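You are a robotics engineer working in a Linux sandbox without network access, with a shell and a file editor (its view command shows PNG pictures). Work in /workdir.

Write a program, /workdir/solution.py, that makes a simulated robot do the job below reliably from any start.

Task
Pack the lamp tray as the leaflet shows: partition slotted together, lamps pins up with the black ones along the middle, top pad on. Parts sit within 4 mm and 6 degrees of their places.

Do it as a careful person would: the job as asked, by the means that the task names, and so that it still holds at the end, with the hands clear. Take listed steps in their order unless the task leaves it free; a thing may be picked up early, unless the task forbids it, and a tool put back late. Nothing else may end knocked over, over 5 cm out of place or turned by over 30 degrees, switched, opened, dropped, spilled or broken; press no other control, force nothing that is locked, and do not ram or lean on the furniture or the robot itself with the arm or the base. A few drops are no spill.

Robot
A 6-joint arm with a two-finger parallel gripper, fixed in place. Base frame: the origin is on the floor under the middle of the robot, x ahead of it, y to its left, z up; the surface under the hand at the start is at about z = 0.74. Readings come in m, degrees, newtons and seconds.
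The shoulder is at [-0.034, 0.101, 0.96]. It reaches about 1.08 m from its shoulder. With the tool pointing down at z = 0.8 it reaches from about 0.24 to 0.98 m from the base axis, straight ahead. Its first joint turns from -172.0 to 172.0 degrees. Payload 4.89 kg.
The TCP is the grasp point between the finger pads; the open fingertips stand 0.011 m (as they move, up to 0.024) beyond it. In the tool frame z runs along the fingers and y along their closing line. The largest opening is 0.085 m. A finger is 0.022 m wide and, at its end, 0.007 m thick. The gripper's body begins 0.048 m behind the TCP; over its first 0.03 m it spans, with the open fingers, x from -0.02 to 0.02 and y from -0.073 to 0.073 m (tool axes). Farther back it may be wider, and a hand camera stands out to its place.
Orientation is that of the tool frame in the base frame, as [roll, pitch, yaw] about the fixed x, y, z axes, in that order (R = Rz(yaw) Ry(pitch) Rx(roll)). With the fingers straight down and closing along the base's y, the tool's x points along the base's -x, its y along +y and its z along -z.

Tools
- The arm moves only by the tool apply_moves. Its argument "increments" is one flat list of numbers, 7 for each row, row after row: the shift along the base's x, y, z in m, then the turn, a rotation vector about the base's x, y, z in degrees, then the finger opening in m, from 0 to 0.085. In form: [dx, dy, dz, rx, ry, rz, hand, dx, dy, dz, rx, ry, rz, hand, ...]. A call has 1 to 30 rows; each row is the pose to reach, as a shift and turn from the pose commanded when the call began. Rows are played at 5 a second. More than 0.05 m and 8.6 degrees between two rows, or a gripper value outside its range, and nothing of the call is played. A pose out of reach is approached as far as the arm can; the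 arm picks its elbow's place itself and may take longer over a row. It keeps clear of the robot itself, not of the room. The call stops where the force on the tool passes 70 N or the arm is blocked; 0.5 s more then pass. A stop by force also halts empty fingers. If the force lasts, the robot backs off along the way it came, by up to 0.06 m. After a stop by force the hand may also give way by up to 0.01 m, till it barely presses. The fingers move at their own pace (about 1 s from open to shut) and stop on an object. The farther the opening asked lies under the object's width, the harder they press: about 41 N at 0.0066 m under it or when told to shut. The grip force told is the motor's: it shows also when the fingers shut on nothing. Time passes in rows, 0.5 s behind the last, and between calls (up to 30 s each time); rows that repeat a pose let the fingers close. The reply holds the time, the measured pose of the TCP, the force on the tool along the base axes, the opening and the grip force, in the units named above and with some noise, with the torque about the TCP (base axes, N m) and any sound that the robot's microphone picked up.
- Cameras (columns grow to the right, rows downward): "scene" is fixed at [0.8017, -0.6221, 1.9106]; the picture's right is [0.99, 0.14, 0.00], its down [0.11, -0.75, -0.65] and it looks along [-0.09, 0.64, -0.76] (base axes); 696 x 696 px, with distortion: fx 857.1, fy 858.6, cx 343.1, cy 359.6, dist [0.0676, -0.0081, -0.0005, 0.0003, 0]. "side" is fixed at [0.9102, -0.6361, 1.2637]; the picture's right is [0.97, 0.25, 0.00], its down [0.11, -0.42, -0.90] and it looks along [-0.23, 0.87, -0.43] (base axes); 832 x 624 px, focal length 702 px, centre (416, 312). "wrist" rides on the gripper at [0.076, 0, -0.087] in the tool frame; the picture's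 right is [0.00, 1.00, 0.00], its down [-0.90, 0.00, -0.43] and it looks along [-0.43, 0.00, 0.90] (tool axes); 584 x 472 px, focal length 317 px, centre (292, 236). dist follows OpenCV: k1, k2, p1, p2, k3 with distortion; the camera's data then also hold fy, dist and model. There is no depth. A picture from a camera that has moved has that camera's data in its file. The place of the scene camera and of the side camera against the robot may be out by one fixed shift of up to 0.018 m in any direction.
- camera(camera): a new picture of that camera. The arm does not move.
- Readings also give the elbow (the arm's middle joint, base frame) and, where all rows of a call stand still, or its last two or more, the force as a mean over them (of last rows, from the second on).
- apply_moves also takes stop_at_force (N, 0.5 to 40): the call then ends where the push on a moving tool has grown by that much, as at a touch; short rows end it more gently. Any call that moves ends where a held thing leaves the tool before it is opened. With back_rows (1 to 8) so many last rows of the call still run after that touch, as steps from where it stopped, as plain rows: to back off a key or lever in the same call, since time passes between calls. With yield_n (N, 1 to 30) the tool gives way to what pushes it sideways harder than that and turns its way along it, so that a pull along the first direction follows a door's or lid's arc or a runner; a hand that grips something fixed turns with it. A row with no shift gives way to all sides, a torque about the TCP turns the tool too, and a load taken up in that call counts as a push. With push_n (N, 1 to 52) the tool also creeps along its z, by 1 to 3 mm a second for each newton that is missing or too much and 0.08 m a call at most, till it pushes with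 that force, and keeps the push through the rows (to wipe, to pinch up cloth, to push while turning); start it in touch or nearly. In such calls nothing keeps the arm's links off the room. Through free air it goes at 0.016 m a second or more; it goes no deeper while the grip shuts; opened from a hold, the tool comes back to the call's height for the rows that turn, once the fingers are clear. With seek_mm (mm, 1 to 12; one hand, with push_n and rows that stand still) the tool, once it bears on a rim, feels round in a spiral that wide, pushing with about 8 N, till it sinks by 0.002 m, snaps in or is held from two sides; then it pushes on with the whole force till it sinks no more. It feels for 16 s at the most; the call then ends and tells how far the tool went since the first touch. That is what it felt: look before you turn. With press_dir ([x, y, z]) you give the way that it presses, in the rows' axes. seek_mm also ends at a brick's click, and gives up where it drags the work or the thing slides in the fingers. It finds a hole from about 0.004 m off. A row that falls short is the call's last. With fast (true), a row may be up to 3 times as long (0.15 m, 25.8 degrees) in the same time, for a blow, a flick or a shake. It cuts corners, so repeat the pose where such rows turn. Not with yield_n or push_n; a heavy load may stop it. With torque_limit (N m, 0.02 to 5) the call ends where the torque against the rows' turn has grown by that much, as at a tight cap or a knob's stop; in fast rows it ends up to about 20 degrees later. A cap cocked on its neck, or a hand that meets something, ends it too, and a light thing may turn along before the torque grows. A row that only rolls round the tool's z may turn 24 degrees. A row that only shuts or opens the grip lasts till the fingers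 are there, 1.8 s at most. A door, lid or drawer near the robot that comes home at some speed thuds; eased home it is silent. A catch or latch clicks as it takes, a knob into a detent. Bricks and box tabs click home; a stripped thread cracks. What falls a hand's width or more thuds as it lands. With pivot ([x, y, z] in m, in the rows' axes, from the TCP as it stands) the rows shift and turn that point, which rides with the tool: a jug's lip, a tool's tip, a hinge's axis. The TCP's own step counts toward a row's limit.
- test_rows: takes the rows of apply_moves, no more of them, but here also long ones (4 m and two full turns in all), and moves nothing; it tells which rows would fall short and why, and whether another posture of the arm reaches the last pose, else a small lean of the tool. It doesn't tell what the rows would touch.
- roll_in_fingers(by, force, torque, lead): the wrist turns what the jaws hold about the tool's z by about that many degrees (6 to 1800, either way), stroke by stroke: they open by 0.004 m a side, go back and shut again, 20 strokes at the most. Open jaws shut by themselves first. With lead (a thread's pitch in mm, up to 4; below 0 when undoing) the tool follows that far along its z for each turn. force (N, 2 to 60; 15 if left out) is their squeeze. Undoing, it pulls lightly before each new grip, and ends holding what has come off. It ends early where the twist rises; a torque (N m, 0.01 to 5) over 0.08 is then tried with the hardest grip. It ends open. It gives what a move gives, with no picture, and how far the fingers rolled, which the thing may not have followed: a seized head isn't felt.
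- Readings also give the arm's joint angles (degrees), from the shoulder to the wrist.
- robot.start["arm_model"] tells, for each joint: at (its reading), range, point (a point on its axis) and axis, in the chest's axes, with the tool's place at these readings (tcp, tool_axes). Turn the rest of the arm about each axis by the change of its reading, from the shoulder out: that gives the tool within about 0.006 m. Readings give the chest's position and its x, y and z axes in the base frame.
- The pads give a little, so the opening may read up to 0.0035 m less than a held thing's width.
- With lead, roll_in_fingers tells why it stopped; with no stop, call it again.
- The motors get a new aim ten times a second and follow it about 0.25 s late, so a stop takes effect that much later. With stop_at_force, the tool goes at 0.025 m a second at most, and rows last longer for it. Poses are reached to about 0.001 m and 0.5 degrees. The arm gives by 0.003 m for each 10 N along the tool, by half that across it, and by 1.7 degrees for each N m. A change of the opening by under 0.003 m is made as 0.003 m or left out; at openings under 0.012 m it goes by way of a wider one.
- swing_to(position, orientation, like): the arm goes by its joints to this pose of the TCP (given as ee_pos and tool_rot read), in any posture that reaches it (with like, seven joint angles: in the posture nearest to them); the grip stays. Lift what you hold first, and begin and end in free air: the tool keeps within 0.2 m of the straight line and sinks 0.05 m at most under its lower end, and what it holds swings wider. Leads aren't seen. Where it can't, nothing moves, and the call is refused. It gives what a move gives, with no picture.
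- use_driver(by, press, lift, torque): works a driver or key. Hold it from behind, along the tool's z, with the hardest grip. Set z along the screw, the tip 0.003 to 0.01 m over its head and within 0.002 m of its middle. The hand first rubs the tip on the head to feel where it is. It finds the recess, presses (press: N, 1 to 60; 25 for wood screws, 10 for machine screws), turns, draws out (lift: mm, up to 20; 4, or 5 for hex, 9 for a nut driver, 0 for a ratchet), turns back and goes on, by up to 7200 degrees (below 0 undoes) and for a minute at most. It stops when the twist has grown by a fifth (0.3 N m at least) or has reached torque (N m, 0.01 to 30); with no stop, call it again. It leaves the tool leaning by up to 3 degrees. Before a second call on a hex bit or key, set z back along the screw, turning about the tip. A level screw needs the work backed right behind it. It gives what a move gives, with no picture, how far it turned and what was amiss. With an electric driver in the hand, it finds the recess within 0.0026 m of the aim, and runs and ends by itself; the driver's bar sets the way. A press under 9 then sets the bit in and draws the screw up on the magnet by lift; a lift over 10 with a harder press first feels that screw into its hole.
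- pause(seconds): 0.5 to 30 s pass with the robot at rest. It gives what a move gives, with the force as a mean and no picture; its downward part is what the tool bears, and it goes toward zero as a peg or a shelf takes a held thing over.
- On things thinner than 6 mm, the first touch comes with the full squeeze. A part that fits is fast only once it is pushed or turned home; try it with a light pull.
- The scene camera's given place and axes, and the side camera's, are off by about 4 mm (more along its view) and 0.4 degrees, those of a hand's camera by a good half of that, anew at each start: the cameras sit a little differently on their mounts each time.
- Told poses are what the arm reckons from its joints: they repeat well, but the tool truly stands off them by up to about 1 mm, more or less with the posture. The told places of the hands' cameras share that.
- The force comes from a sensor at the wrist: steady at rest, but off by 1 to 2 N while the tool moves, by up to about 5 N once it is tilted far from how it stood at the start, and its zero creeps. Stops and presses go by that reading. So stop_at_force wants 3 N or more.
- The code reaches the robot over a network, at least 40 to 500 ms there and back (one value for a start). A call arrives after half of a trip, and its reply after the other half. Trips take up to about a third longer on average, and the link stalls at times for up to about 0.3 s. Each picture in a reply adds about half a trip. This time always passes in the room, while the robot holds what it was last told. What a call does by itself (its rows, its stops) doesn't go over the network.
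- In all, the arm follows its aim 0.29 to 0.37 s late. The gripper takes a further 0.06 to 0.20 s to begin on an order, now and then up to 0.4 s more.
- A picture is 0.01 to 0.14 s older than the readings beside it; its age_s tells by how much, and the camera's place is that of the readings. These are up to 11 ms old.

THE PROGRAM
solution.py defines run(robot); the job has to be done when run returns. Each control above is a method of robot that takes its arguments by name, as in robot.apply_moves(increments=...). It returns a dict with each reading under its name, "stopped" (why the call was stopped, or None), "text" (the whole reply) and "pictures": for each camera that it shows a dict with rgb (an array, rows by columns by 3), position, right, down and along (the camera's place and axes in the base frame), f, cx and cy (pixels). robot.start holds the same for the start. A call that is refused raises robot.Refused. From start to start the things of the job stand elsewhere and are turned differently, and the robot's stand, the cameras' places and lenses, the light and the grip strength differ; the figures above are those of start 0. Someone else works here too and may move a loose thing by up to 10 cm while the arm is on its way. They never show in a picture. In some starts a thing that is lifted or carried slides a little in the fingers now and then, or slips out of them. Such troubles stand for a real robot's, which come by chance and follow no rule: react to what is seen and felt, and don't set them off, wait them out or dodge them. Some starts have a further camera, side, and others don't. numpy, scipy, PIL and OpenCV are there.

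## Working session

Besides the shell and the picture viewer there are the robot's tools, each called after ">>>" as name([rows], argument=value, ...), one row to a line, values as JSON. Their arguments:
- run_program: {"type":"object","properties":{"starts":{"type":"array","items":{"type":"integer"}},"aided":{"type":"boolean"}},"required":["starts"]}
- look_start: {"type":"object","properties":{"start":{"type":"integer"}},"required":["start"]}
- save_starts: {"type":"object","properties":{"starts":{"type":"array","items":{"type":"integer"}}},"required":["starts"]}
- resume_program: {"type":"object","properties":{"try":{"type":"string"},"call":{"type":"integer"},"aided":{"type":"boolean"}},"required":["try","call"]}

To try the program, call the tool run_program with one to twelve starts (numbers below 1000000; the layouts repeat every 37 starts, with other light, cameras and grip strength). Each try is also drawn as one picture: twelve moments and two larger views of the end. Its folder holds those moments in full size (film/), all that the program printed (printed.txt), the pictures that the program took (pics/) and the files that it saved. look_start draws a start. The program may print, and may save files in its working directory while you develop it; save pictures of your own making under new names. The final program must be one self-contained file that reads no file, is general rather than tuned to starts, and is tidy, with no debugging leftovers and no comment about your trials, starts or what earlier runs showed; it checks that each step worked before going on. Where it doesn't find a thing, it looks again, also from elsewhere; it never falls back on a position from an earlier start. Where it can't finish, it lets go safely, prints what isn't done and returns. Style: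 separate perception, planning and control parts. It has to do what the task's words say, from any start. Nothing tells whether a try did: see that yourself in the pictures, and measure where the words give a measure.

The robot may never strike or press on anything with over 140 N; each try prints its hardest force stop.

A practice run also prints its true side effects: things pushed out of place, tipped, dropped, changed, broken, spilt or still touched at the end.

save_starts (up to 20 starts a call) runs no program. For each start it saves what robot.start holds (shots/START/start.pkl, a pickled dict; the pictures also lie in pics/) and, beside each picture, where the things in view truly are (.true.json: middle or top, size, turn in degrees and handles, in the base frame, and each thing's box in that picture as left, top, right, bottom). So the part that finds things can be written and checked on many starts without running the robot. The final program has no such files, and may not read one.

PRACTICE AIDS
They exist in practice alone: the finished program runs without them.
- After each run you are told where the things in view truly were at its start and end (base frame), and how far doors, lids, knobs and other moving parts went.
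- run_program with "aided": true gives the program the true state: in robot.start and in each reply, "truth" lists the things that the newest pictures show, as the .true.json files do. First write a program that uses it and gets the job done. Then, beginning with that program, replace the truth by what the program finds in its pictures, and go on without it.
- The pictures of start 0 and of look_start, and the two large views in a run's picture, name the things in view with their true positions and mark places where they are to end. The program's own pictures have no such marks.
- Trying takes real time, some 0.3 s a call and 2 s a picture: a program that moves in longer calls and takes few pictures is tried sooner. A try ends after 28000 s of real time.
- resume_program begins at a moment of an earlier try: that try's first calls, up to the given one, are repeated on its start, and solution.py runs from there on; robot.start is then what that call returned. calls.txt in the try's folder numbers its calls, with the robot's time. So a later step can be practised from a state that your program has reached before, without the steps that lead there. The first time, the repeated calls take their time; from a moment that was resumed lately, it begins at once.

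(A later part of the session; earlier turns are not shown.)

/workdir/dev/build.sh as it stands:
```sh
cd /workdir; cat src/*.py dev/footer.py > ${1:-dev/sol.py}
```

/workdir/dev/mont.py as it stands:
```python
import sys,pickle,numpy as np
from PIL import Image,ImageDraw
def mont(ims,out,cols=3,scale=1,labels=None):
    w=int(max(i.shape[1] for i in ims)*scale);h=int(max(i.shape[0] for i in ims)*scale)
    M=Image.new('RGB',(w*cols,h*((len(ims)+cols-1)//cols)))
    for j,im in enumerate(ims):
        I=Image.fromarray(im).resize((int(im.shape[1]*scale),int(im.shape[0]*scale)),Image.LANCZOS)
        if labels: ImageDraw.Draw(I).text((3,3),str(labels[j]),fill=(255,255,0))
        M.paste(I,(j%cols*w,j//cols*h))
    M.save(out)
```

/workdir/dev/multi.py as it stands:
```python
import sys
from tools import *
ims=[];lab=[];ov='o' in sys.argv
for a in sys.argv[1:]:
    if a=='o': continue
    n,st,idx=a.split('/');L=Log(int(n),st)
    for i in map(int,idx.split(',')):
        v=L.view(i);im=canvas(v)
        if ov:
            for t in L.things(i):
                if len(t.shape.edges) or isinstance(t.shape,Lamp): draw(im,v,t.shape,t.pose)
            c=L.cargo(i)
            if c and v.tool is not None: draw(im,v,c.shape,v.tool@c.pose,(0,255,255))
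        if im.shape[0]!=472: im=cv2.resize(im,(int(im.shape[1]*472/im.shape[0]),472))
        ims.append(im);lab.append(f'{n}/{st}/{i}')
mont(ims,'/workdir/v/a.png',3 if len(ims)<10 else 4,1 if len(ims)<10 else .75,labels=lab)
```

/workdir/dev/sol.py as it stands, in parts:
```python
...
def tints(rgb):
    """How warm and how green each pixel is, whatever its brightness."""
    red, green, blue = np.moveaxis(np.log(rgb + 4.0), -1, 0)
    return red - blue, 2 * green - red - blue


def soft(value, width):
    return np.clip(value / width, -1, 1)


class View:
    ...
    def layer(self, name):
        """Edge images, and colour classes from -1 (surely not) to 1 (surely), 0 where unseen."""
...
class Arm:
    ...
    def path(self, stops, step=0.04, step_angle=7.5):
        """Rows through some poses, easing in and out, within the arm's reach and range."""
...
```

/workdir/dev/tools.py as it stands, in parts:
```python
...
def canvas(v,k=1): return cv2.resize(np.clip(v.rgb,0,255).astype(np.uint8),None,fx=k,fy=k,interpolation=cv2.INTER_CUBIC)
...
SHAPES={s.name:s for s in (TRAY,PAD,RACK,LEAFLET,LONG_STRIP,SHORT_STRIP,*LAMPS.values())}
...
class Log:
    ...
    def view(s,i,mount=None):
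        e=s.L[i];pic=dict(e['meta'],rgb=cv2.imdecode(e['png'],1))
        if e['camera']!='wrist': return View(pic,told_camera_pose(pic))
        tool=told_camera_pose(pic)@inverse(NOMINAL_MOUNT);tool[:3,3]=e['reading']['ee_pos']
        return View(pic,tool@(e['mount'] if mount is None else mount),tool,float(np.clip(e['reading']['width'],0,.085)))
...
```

View /workdir/v/a.png

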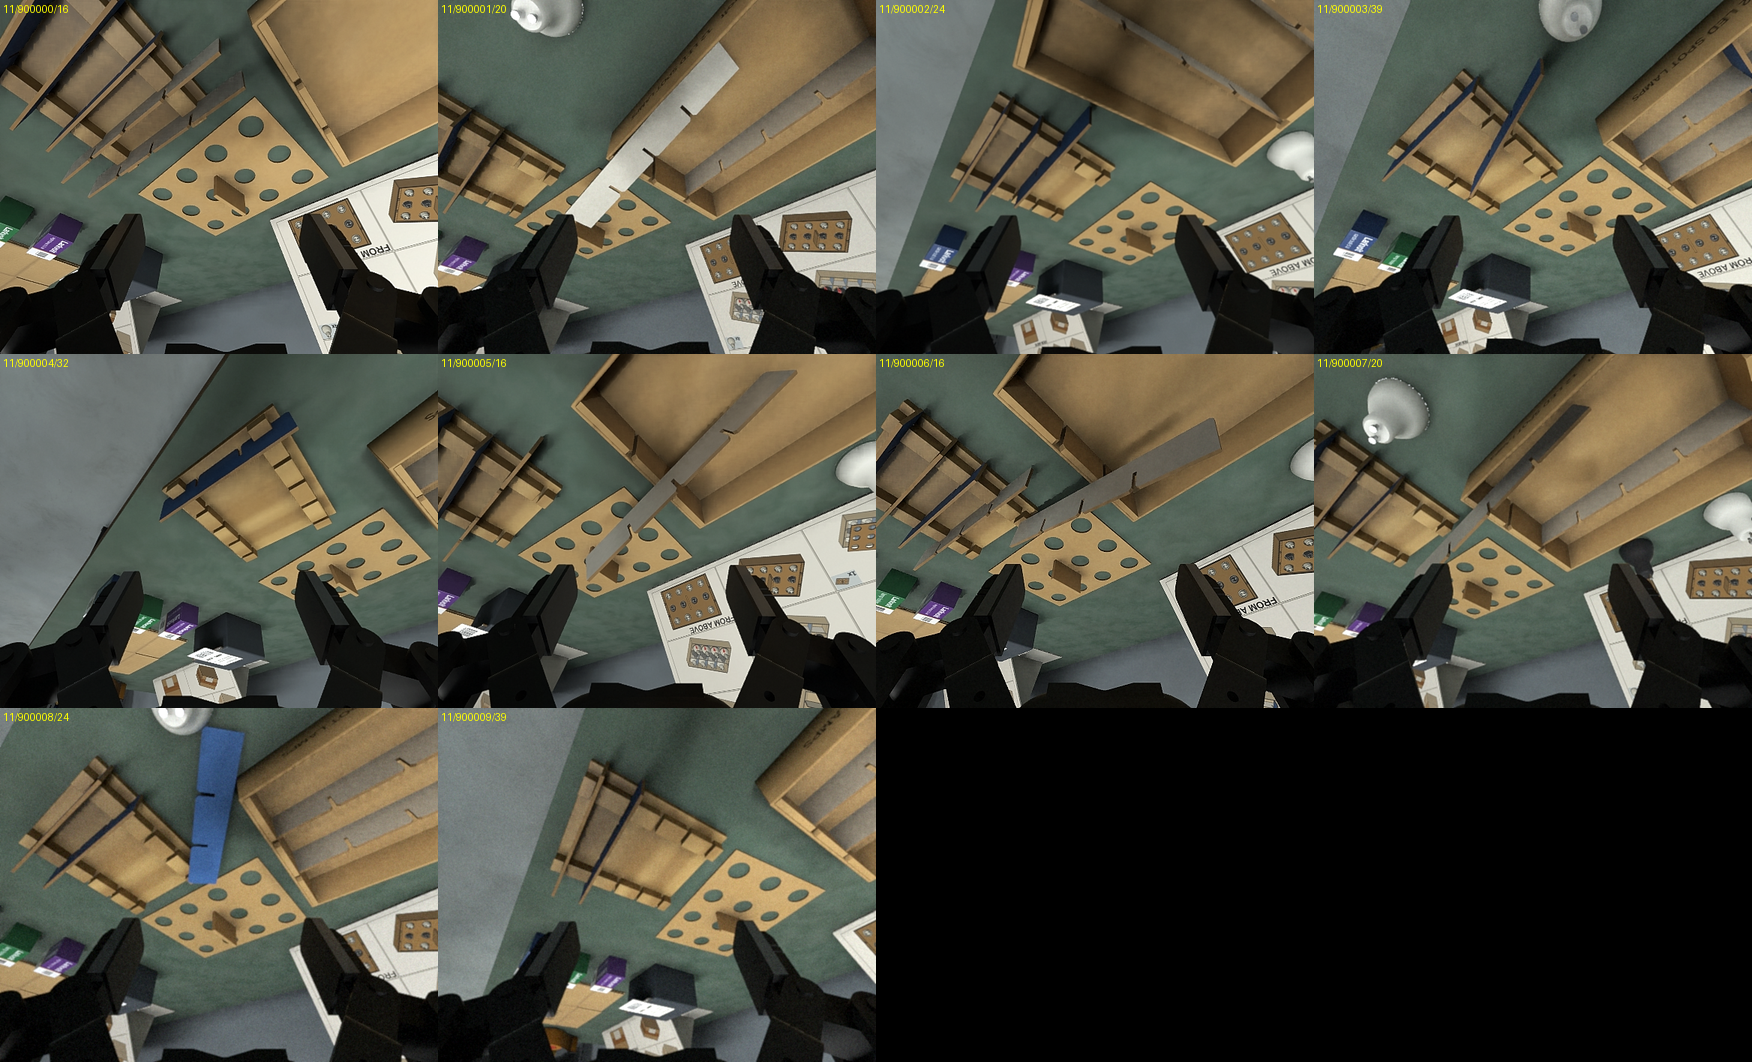

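```bash
cd /workdir && python3 - <<'E'
import sys; sys.path.insert(0,'dev')
from tools import *
L=Log(12,900016)
def tr(L,i):
    e=L.L[i]; return e['truth'] or e['reading'].get('truth')
for i in (16,18,20,27,len(L)-1):
    print(i,[ {k:v for k,v in t.items() if k not in('box','boxes')} for t in tr(L,i) if 'long' in t['name']])
print(len(L))
L=Log(12,900012)
print([t for t in tr(L,52) if t.get('tilt',0)>5])
E
grep -v "^ *$" runs/012_start900016/printed.txt | cut -c1-150 | sed -n 63,95p; cat dev/inhand.py; python3 dev/inhand.py 12 900013 | head -20
```

```text
16 [{'name': 'long partition strip', 'centre': [0.908, -0.213, 0.766], 'size': [0.236, 0.003, 0.036], 'yaw': -46.0, 'tilt': 0, 'foot_top_z': [0.748, 0.784]}, {'name': 'long partition strip', 'centre': [0.816, 0.058, 0.762], 'size': [0.236, 0.003, 0.036], 'yaw': -46.0, 'tilt': 0, 'foot_top_z': [0.744, 0.78]}]
18 [{'name': 'long partition strip', 'centre': [0.91, -0.216, 0.774], 'size': [0.236, 0.003, 0.036], 'yaw': -44.0, 'tilt': 7, 'foot_top_z': [0.743, 0.804]}, {'name': 'long partition strip', 'centre': [0.816, 0.058, 0.762], 'size': [0.236, 0.003, 0.036], 'yaw': -46.0, 'tilt': 0, 'foot_top_z': [0.744, 0.78]}]
20 [{'name': 'long partition strip', 'centre': [0.91, -0.216, 0.774], 'size': [0.236, 0.003, 0.036], 'yaw': -44.0, 'tilt': 7, 'foot_top_z': [0.743, 0.804]}, {'name': 'long partition strip', 'centre': [0.816, 0.058, 0.762], 'size': [0.236, 0.003, 0.036], 'yaw': -46.0, 'tilt': 0, 'foot_top_z': [0.744, 0.78]}]
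27 [{'name': 'long partition strip', 'centre': [0.91, -0.216, 0.774], 'size': [0.236, 0.003, 0.036], 'yaw': -44.0, 'tilt': 7, 'foot_top_z': [0.743, 0.804]}, {'name': 'long partition strip', 'centre': [0.816, 0.058, 0.762], 'size': [0.236, 0.003, 0.036], 'yaw': -46.0, 'tilt': 0, 'foot_top_z': [0.744, 0.78]}]
100 [{'name': 'long partition strip', 'centre': [0.772, 0.021, 0.784], 'size': [0.236, 0.003, 0.036], 'yaw': -47.0, 'tilt': 11, 'foot_top_z': [0.744, 0.824]}, {'name': 'long partition strip', 'centre': [0.816, 0.058, 0.762], 'size': [0.236, 0.003, 0.036], 'yaw': -47.0, 'tilt': 0, 'foot_top_z': [0.744, 0.78]}]
101
[{'name': 'white spot lamp', 'centre': [0.69, 0.391, 0.757], 'size': [0.05, 0.05, 0.059], 'yaw': 30.0, 'tilt': 109, 'foot_top_z': [0.714, 0.8]}]
PIC 30 call 77 wrist t 141.0
    rack [884.4 -235.7 740.2 | 0.0 0.0 -46.0] (0.7000 0.9667 1.0000 0.8173)
PIC 31 call 79 wrist t 143.6
    rack [884.4 -235.7 740.2 | 0.0 0.0 -45.0] (1.0000 0.9020 0.9020 0.9100)
    strip Fit([914.0 -217.2 748.2 | 0.0 0.0 -44.3] 0.91 0.21mm)
PIC 32 call 81 wrist t 145.7
    above [0.0 -0.1 0.0 | 0.0 0.0 -0.2] 0.8723 0.0020
    gripped 0.0027
PIC 33 call 88 wrist t 159.9
    tray [0.3 -0.2 0.0 | 0.0 0.0 -0.0] 1.0000 0.0000
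STOP call 92 stopped in row 20: the force on the tool changed by as much as was asked; the commanded po [0.7742, 0.0188, 0.7986] [0.4, -0.7, 0.7] [0.1
    lowered 0.0146 (0.3000 -0.4000 0.4000) (0.0900 0.0600 -0.0300)
STOP call 94 stopped in row 5: the force on the tool changed by as much as was asked; the commanded pos [0.775, 0.0186, 0.7984] [1.2, -0.1, 1.2] [0.06
    pushed 0.0144 (0.8000 0.0000 1.2000) (0.0800 0.1400 -0.0100)
    SHORT 14
PIC 34 call 100 wrist t 185.5
    tray [0.1 0.1 0.0 | 0.0 0.0 -0.1] 0.8089 0.0001
    packed long strip [0.0 0.0 25.0 | -0.0 4.5 0.0] 0.2400
PIC 35 call 102 wrist t 188.2
    tray [0.1 0.1 0.0 | 0.0 0.0 -0.0] 0.9051 0.0000
    packed long strip [0.0 0.0 23.5 | -0.0 5.0 0.0] 0.2300
PIC 36 call 104 wrist t 191.7
    tray [0.4 -0.1 0.0 | 0.0 0.0 -0.0] 0.8237 0.0000
    packed long strip [0.0 0.0 25.0 | 0.0 5.0 0.0] 0.2400
    AGAIN long strip
PIC 37 call 106 wrist t 195.0
    rack [884.4 -235.7 740.2 | 0.0 0.0 -45.0] (1.0000 0.8980 0.8772 0.0000)
PIC 38 call 108 wrist t 197.2
    rack [884.4 -235.7 740.2 | 0.0 0.0 -45.0] (0.9667 1.0000 0.9677 0.0000)
PIC 39 call 110 wrist t 199.9
    rack [884.4 -235.7 740.2 | 0.0 0.0 -45.0] (0.9286 0.9467 0.9444 0.0000)
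    NOTFOUND long strip
PIC 40 call 112 scene t 203.5
import sys
from tools import *
L=Log(int(sys.argv[1]),sys.argv[2])
for i in range(len(L)):
    c=L.cargo(i)
    if c and L.L[i]['truth']:
        v=L.view(i);held=v.tool@c.pose
        mid=place(held,(0,0,c.shape.HEIGHT/2 if c.shape is not PAD else 0.019))
        t=min(L.L[i]['truth'],key=lambda t:np.linalg.norm(np.array(t['centre'])-mid))
        e=place(inverse(held),t['centre'])*1e3-place(inverse(held),mid)*1e3
        if np.linalg.norm(e)<30 and (np.linalg.norm(e)>2.5 or t['tilt']>1 or len(sys.argv)>3): print(i,c.shape.name,np.round(e,1),'tilt',t['tilt'],'dyaw %.0f'%wrap(t['yaw']-yaw_of(held),180),t['foot_top_z'])
18 long strip [ -2.1   0.4 -13.6] tilt 0 dyaw 0 [0.82, 0.857]
19 long strip [ -3.3  -0.2 -13.5] tilt 9 dyaw -0 [0.803, 0.875]
20 long strip [ -4.1   0.5 -13.4] tilt 11 dyaw -0 [0.799, 0.878]
21 long strip [ -3.9   0.  -12.9] tilt 10 dyaw 0 [0.799, 0.878]
22 long strip [ -4.3   0.1 -14.1] tilt 11 dyaw 1 [0.8, 0.879]
23 long strip [ -4.5  -0.2 -13.5] tilt 11 dyaw 1 [0.799, 0.88]
29 long strip [-0.3 -0.2 -3.1] tilt 0 dyaw -0 [0.83, 0.867]
83 white lamp [ 0.3 -0.4  0.3] tilt 2 dyaw 1 [0.834, 0.894]
84 white lamp [0.2 0.3 0.2] tilt 2 dyaw 1 [0.834, 0.895]
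```

```bash
cd /workdir && python3 dev/multi.py o 12/900013/18,19,29,33 12/900016/14,33
```

```text
(no output)
```

View /workdir/v/a.png

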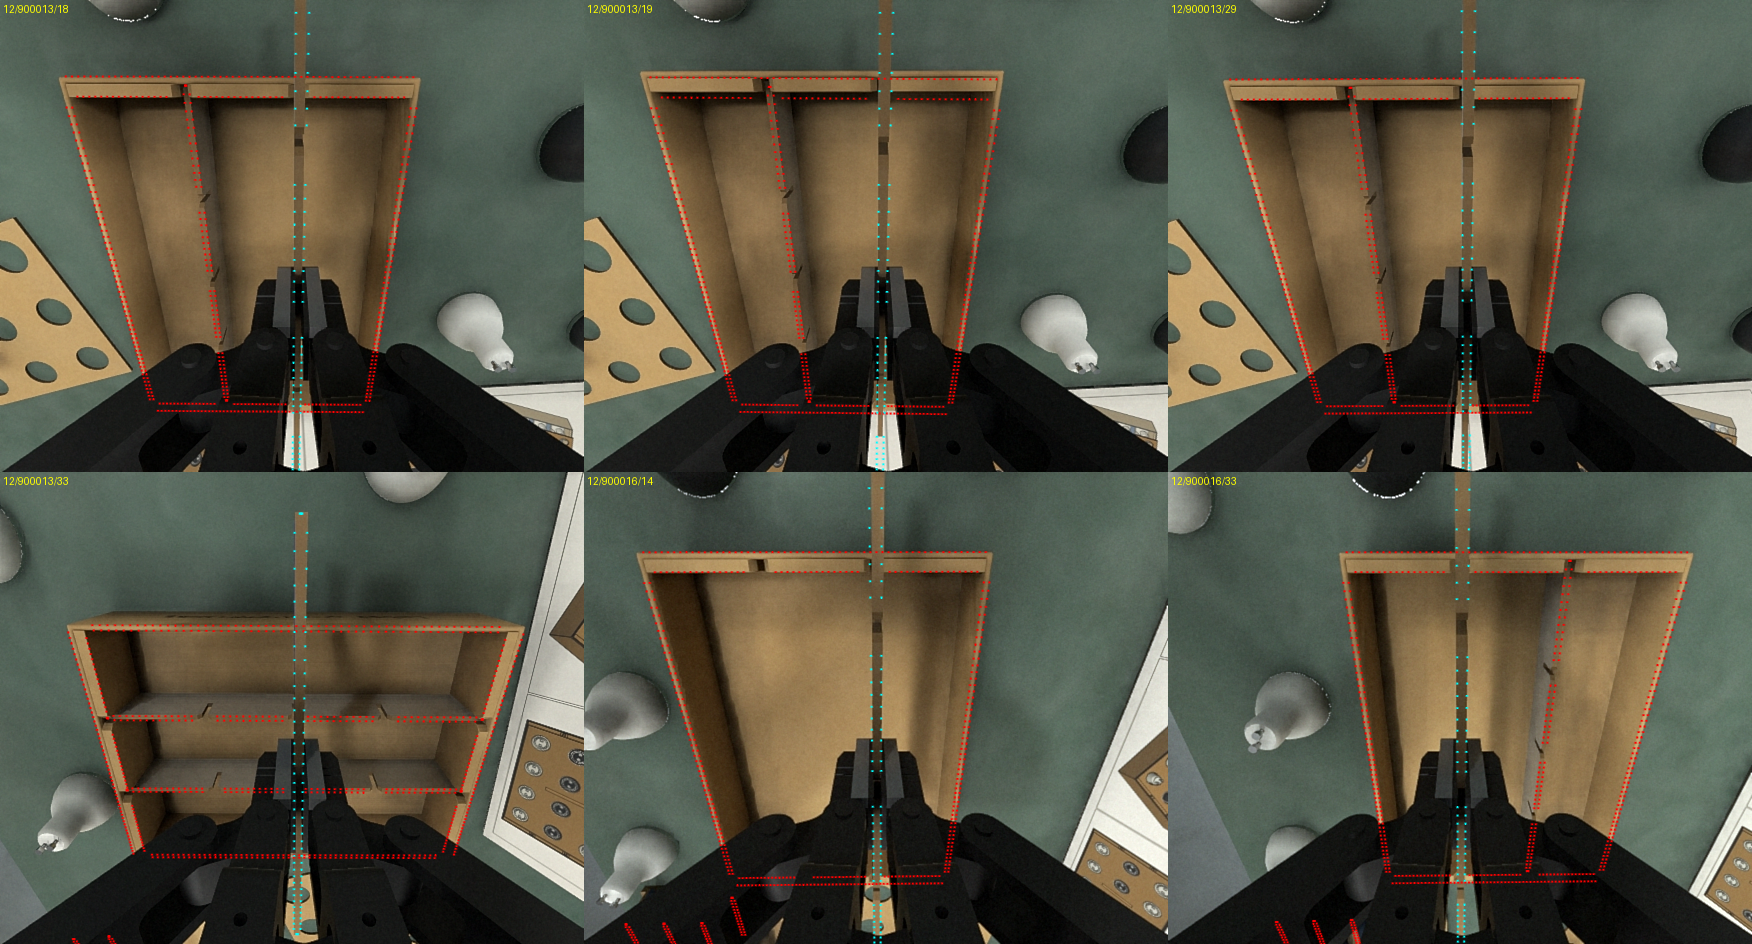

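```bash
cd /workdir && cat > dev/cases.py <<'E'
from tools import *
def tr(L,i):
    e=L.L[i]; return e['truth'] or e['reading'].get('truth') or []
# (run, start, view indices, shape name)
STRIPS=[(11,k,None,None) for k in range(900000,900009)]+[(12,900016,(19,20,21),'long strip'),(12,900016,(34,35,36),'long strip')]
LAMPS_=[(12,900010,(42,43,44),'white lamp'),(12,900010,(60,61,62),'white lamp'),(12,900010,(83,84,85),'white lamp'),
 (12,900011,(53,54,55),'white lamp'),(12,900011,(71,72,73),'black lamp'),(12,900011,(97,98,99),'white lamp'),
 (12,900012,(38,39,40),'white lamp'),(12,900012,(51,52,53),'white lamp'),(12,900012,(66,67,68),'white lamp'),
 (12,900013,(58,59,60),'white lamp'),(12,900014,(56,57,58),'black lamp'),(12,900014,(70,71,72),'black lamp'),(12,900014,(86,87,88),'black lamp'),
 (12,900015,(72,73,74),'black lamp'),(12,900017,(51,52,53),'white lamp')]
def load(c):
    n,k,idx,name=c;L=Log(n,k)
    if idx is None:
        idx=range(len(L)-3,len(L)); name='long strip' if L.L[idx[0]]['packed']<2 else 'short strip'
    return L,list(idx),SHAPES[name],[L.view(i) for i in idx],L.things(idx[0])
E
cat > dev/t23.py <<'E'
from cases import *
ims=[]
for c in [STRIPS[i] for i in (0,1,5,6,7,9,10)]+[STRIPS[3]]:
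    L,idx,shape,views,things=load(c)
    v=views[1];sm=cv2.GaussianBlur(v.rgb,(0,0),.9);w,g=tints(sm);light=sm[...,0]/80
    grey=np.minimum.reduce([soft(light-.3,.1),soft(.12-g,.04),soft(.33-np.abs(w-.2),.05)])*v.clear
    im=canvas(v);ims.append(im)
    ims.append(np.dstack([np.clip(grey,0,1)*255,np.clip(v.layer('blue'),0,1)*255,np.clip(w,0,1)*200]).astype(np.uint8))
mont(ims,'/workdir/v/a.png',4,.75)
E
python3 dev/t23.py
```

```text
(no output)
```

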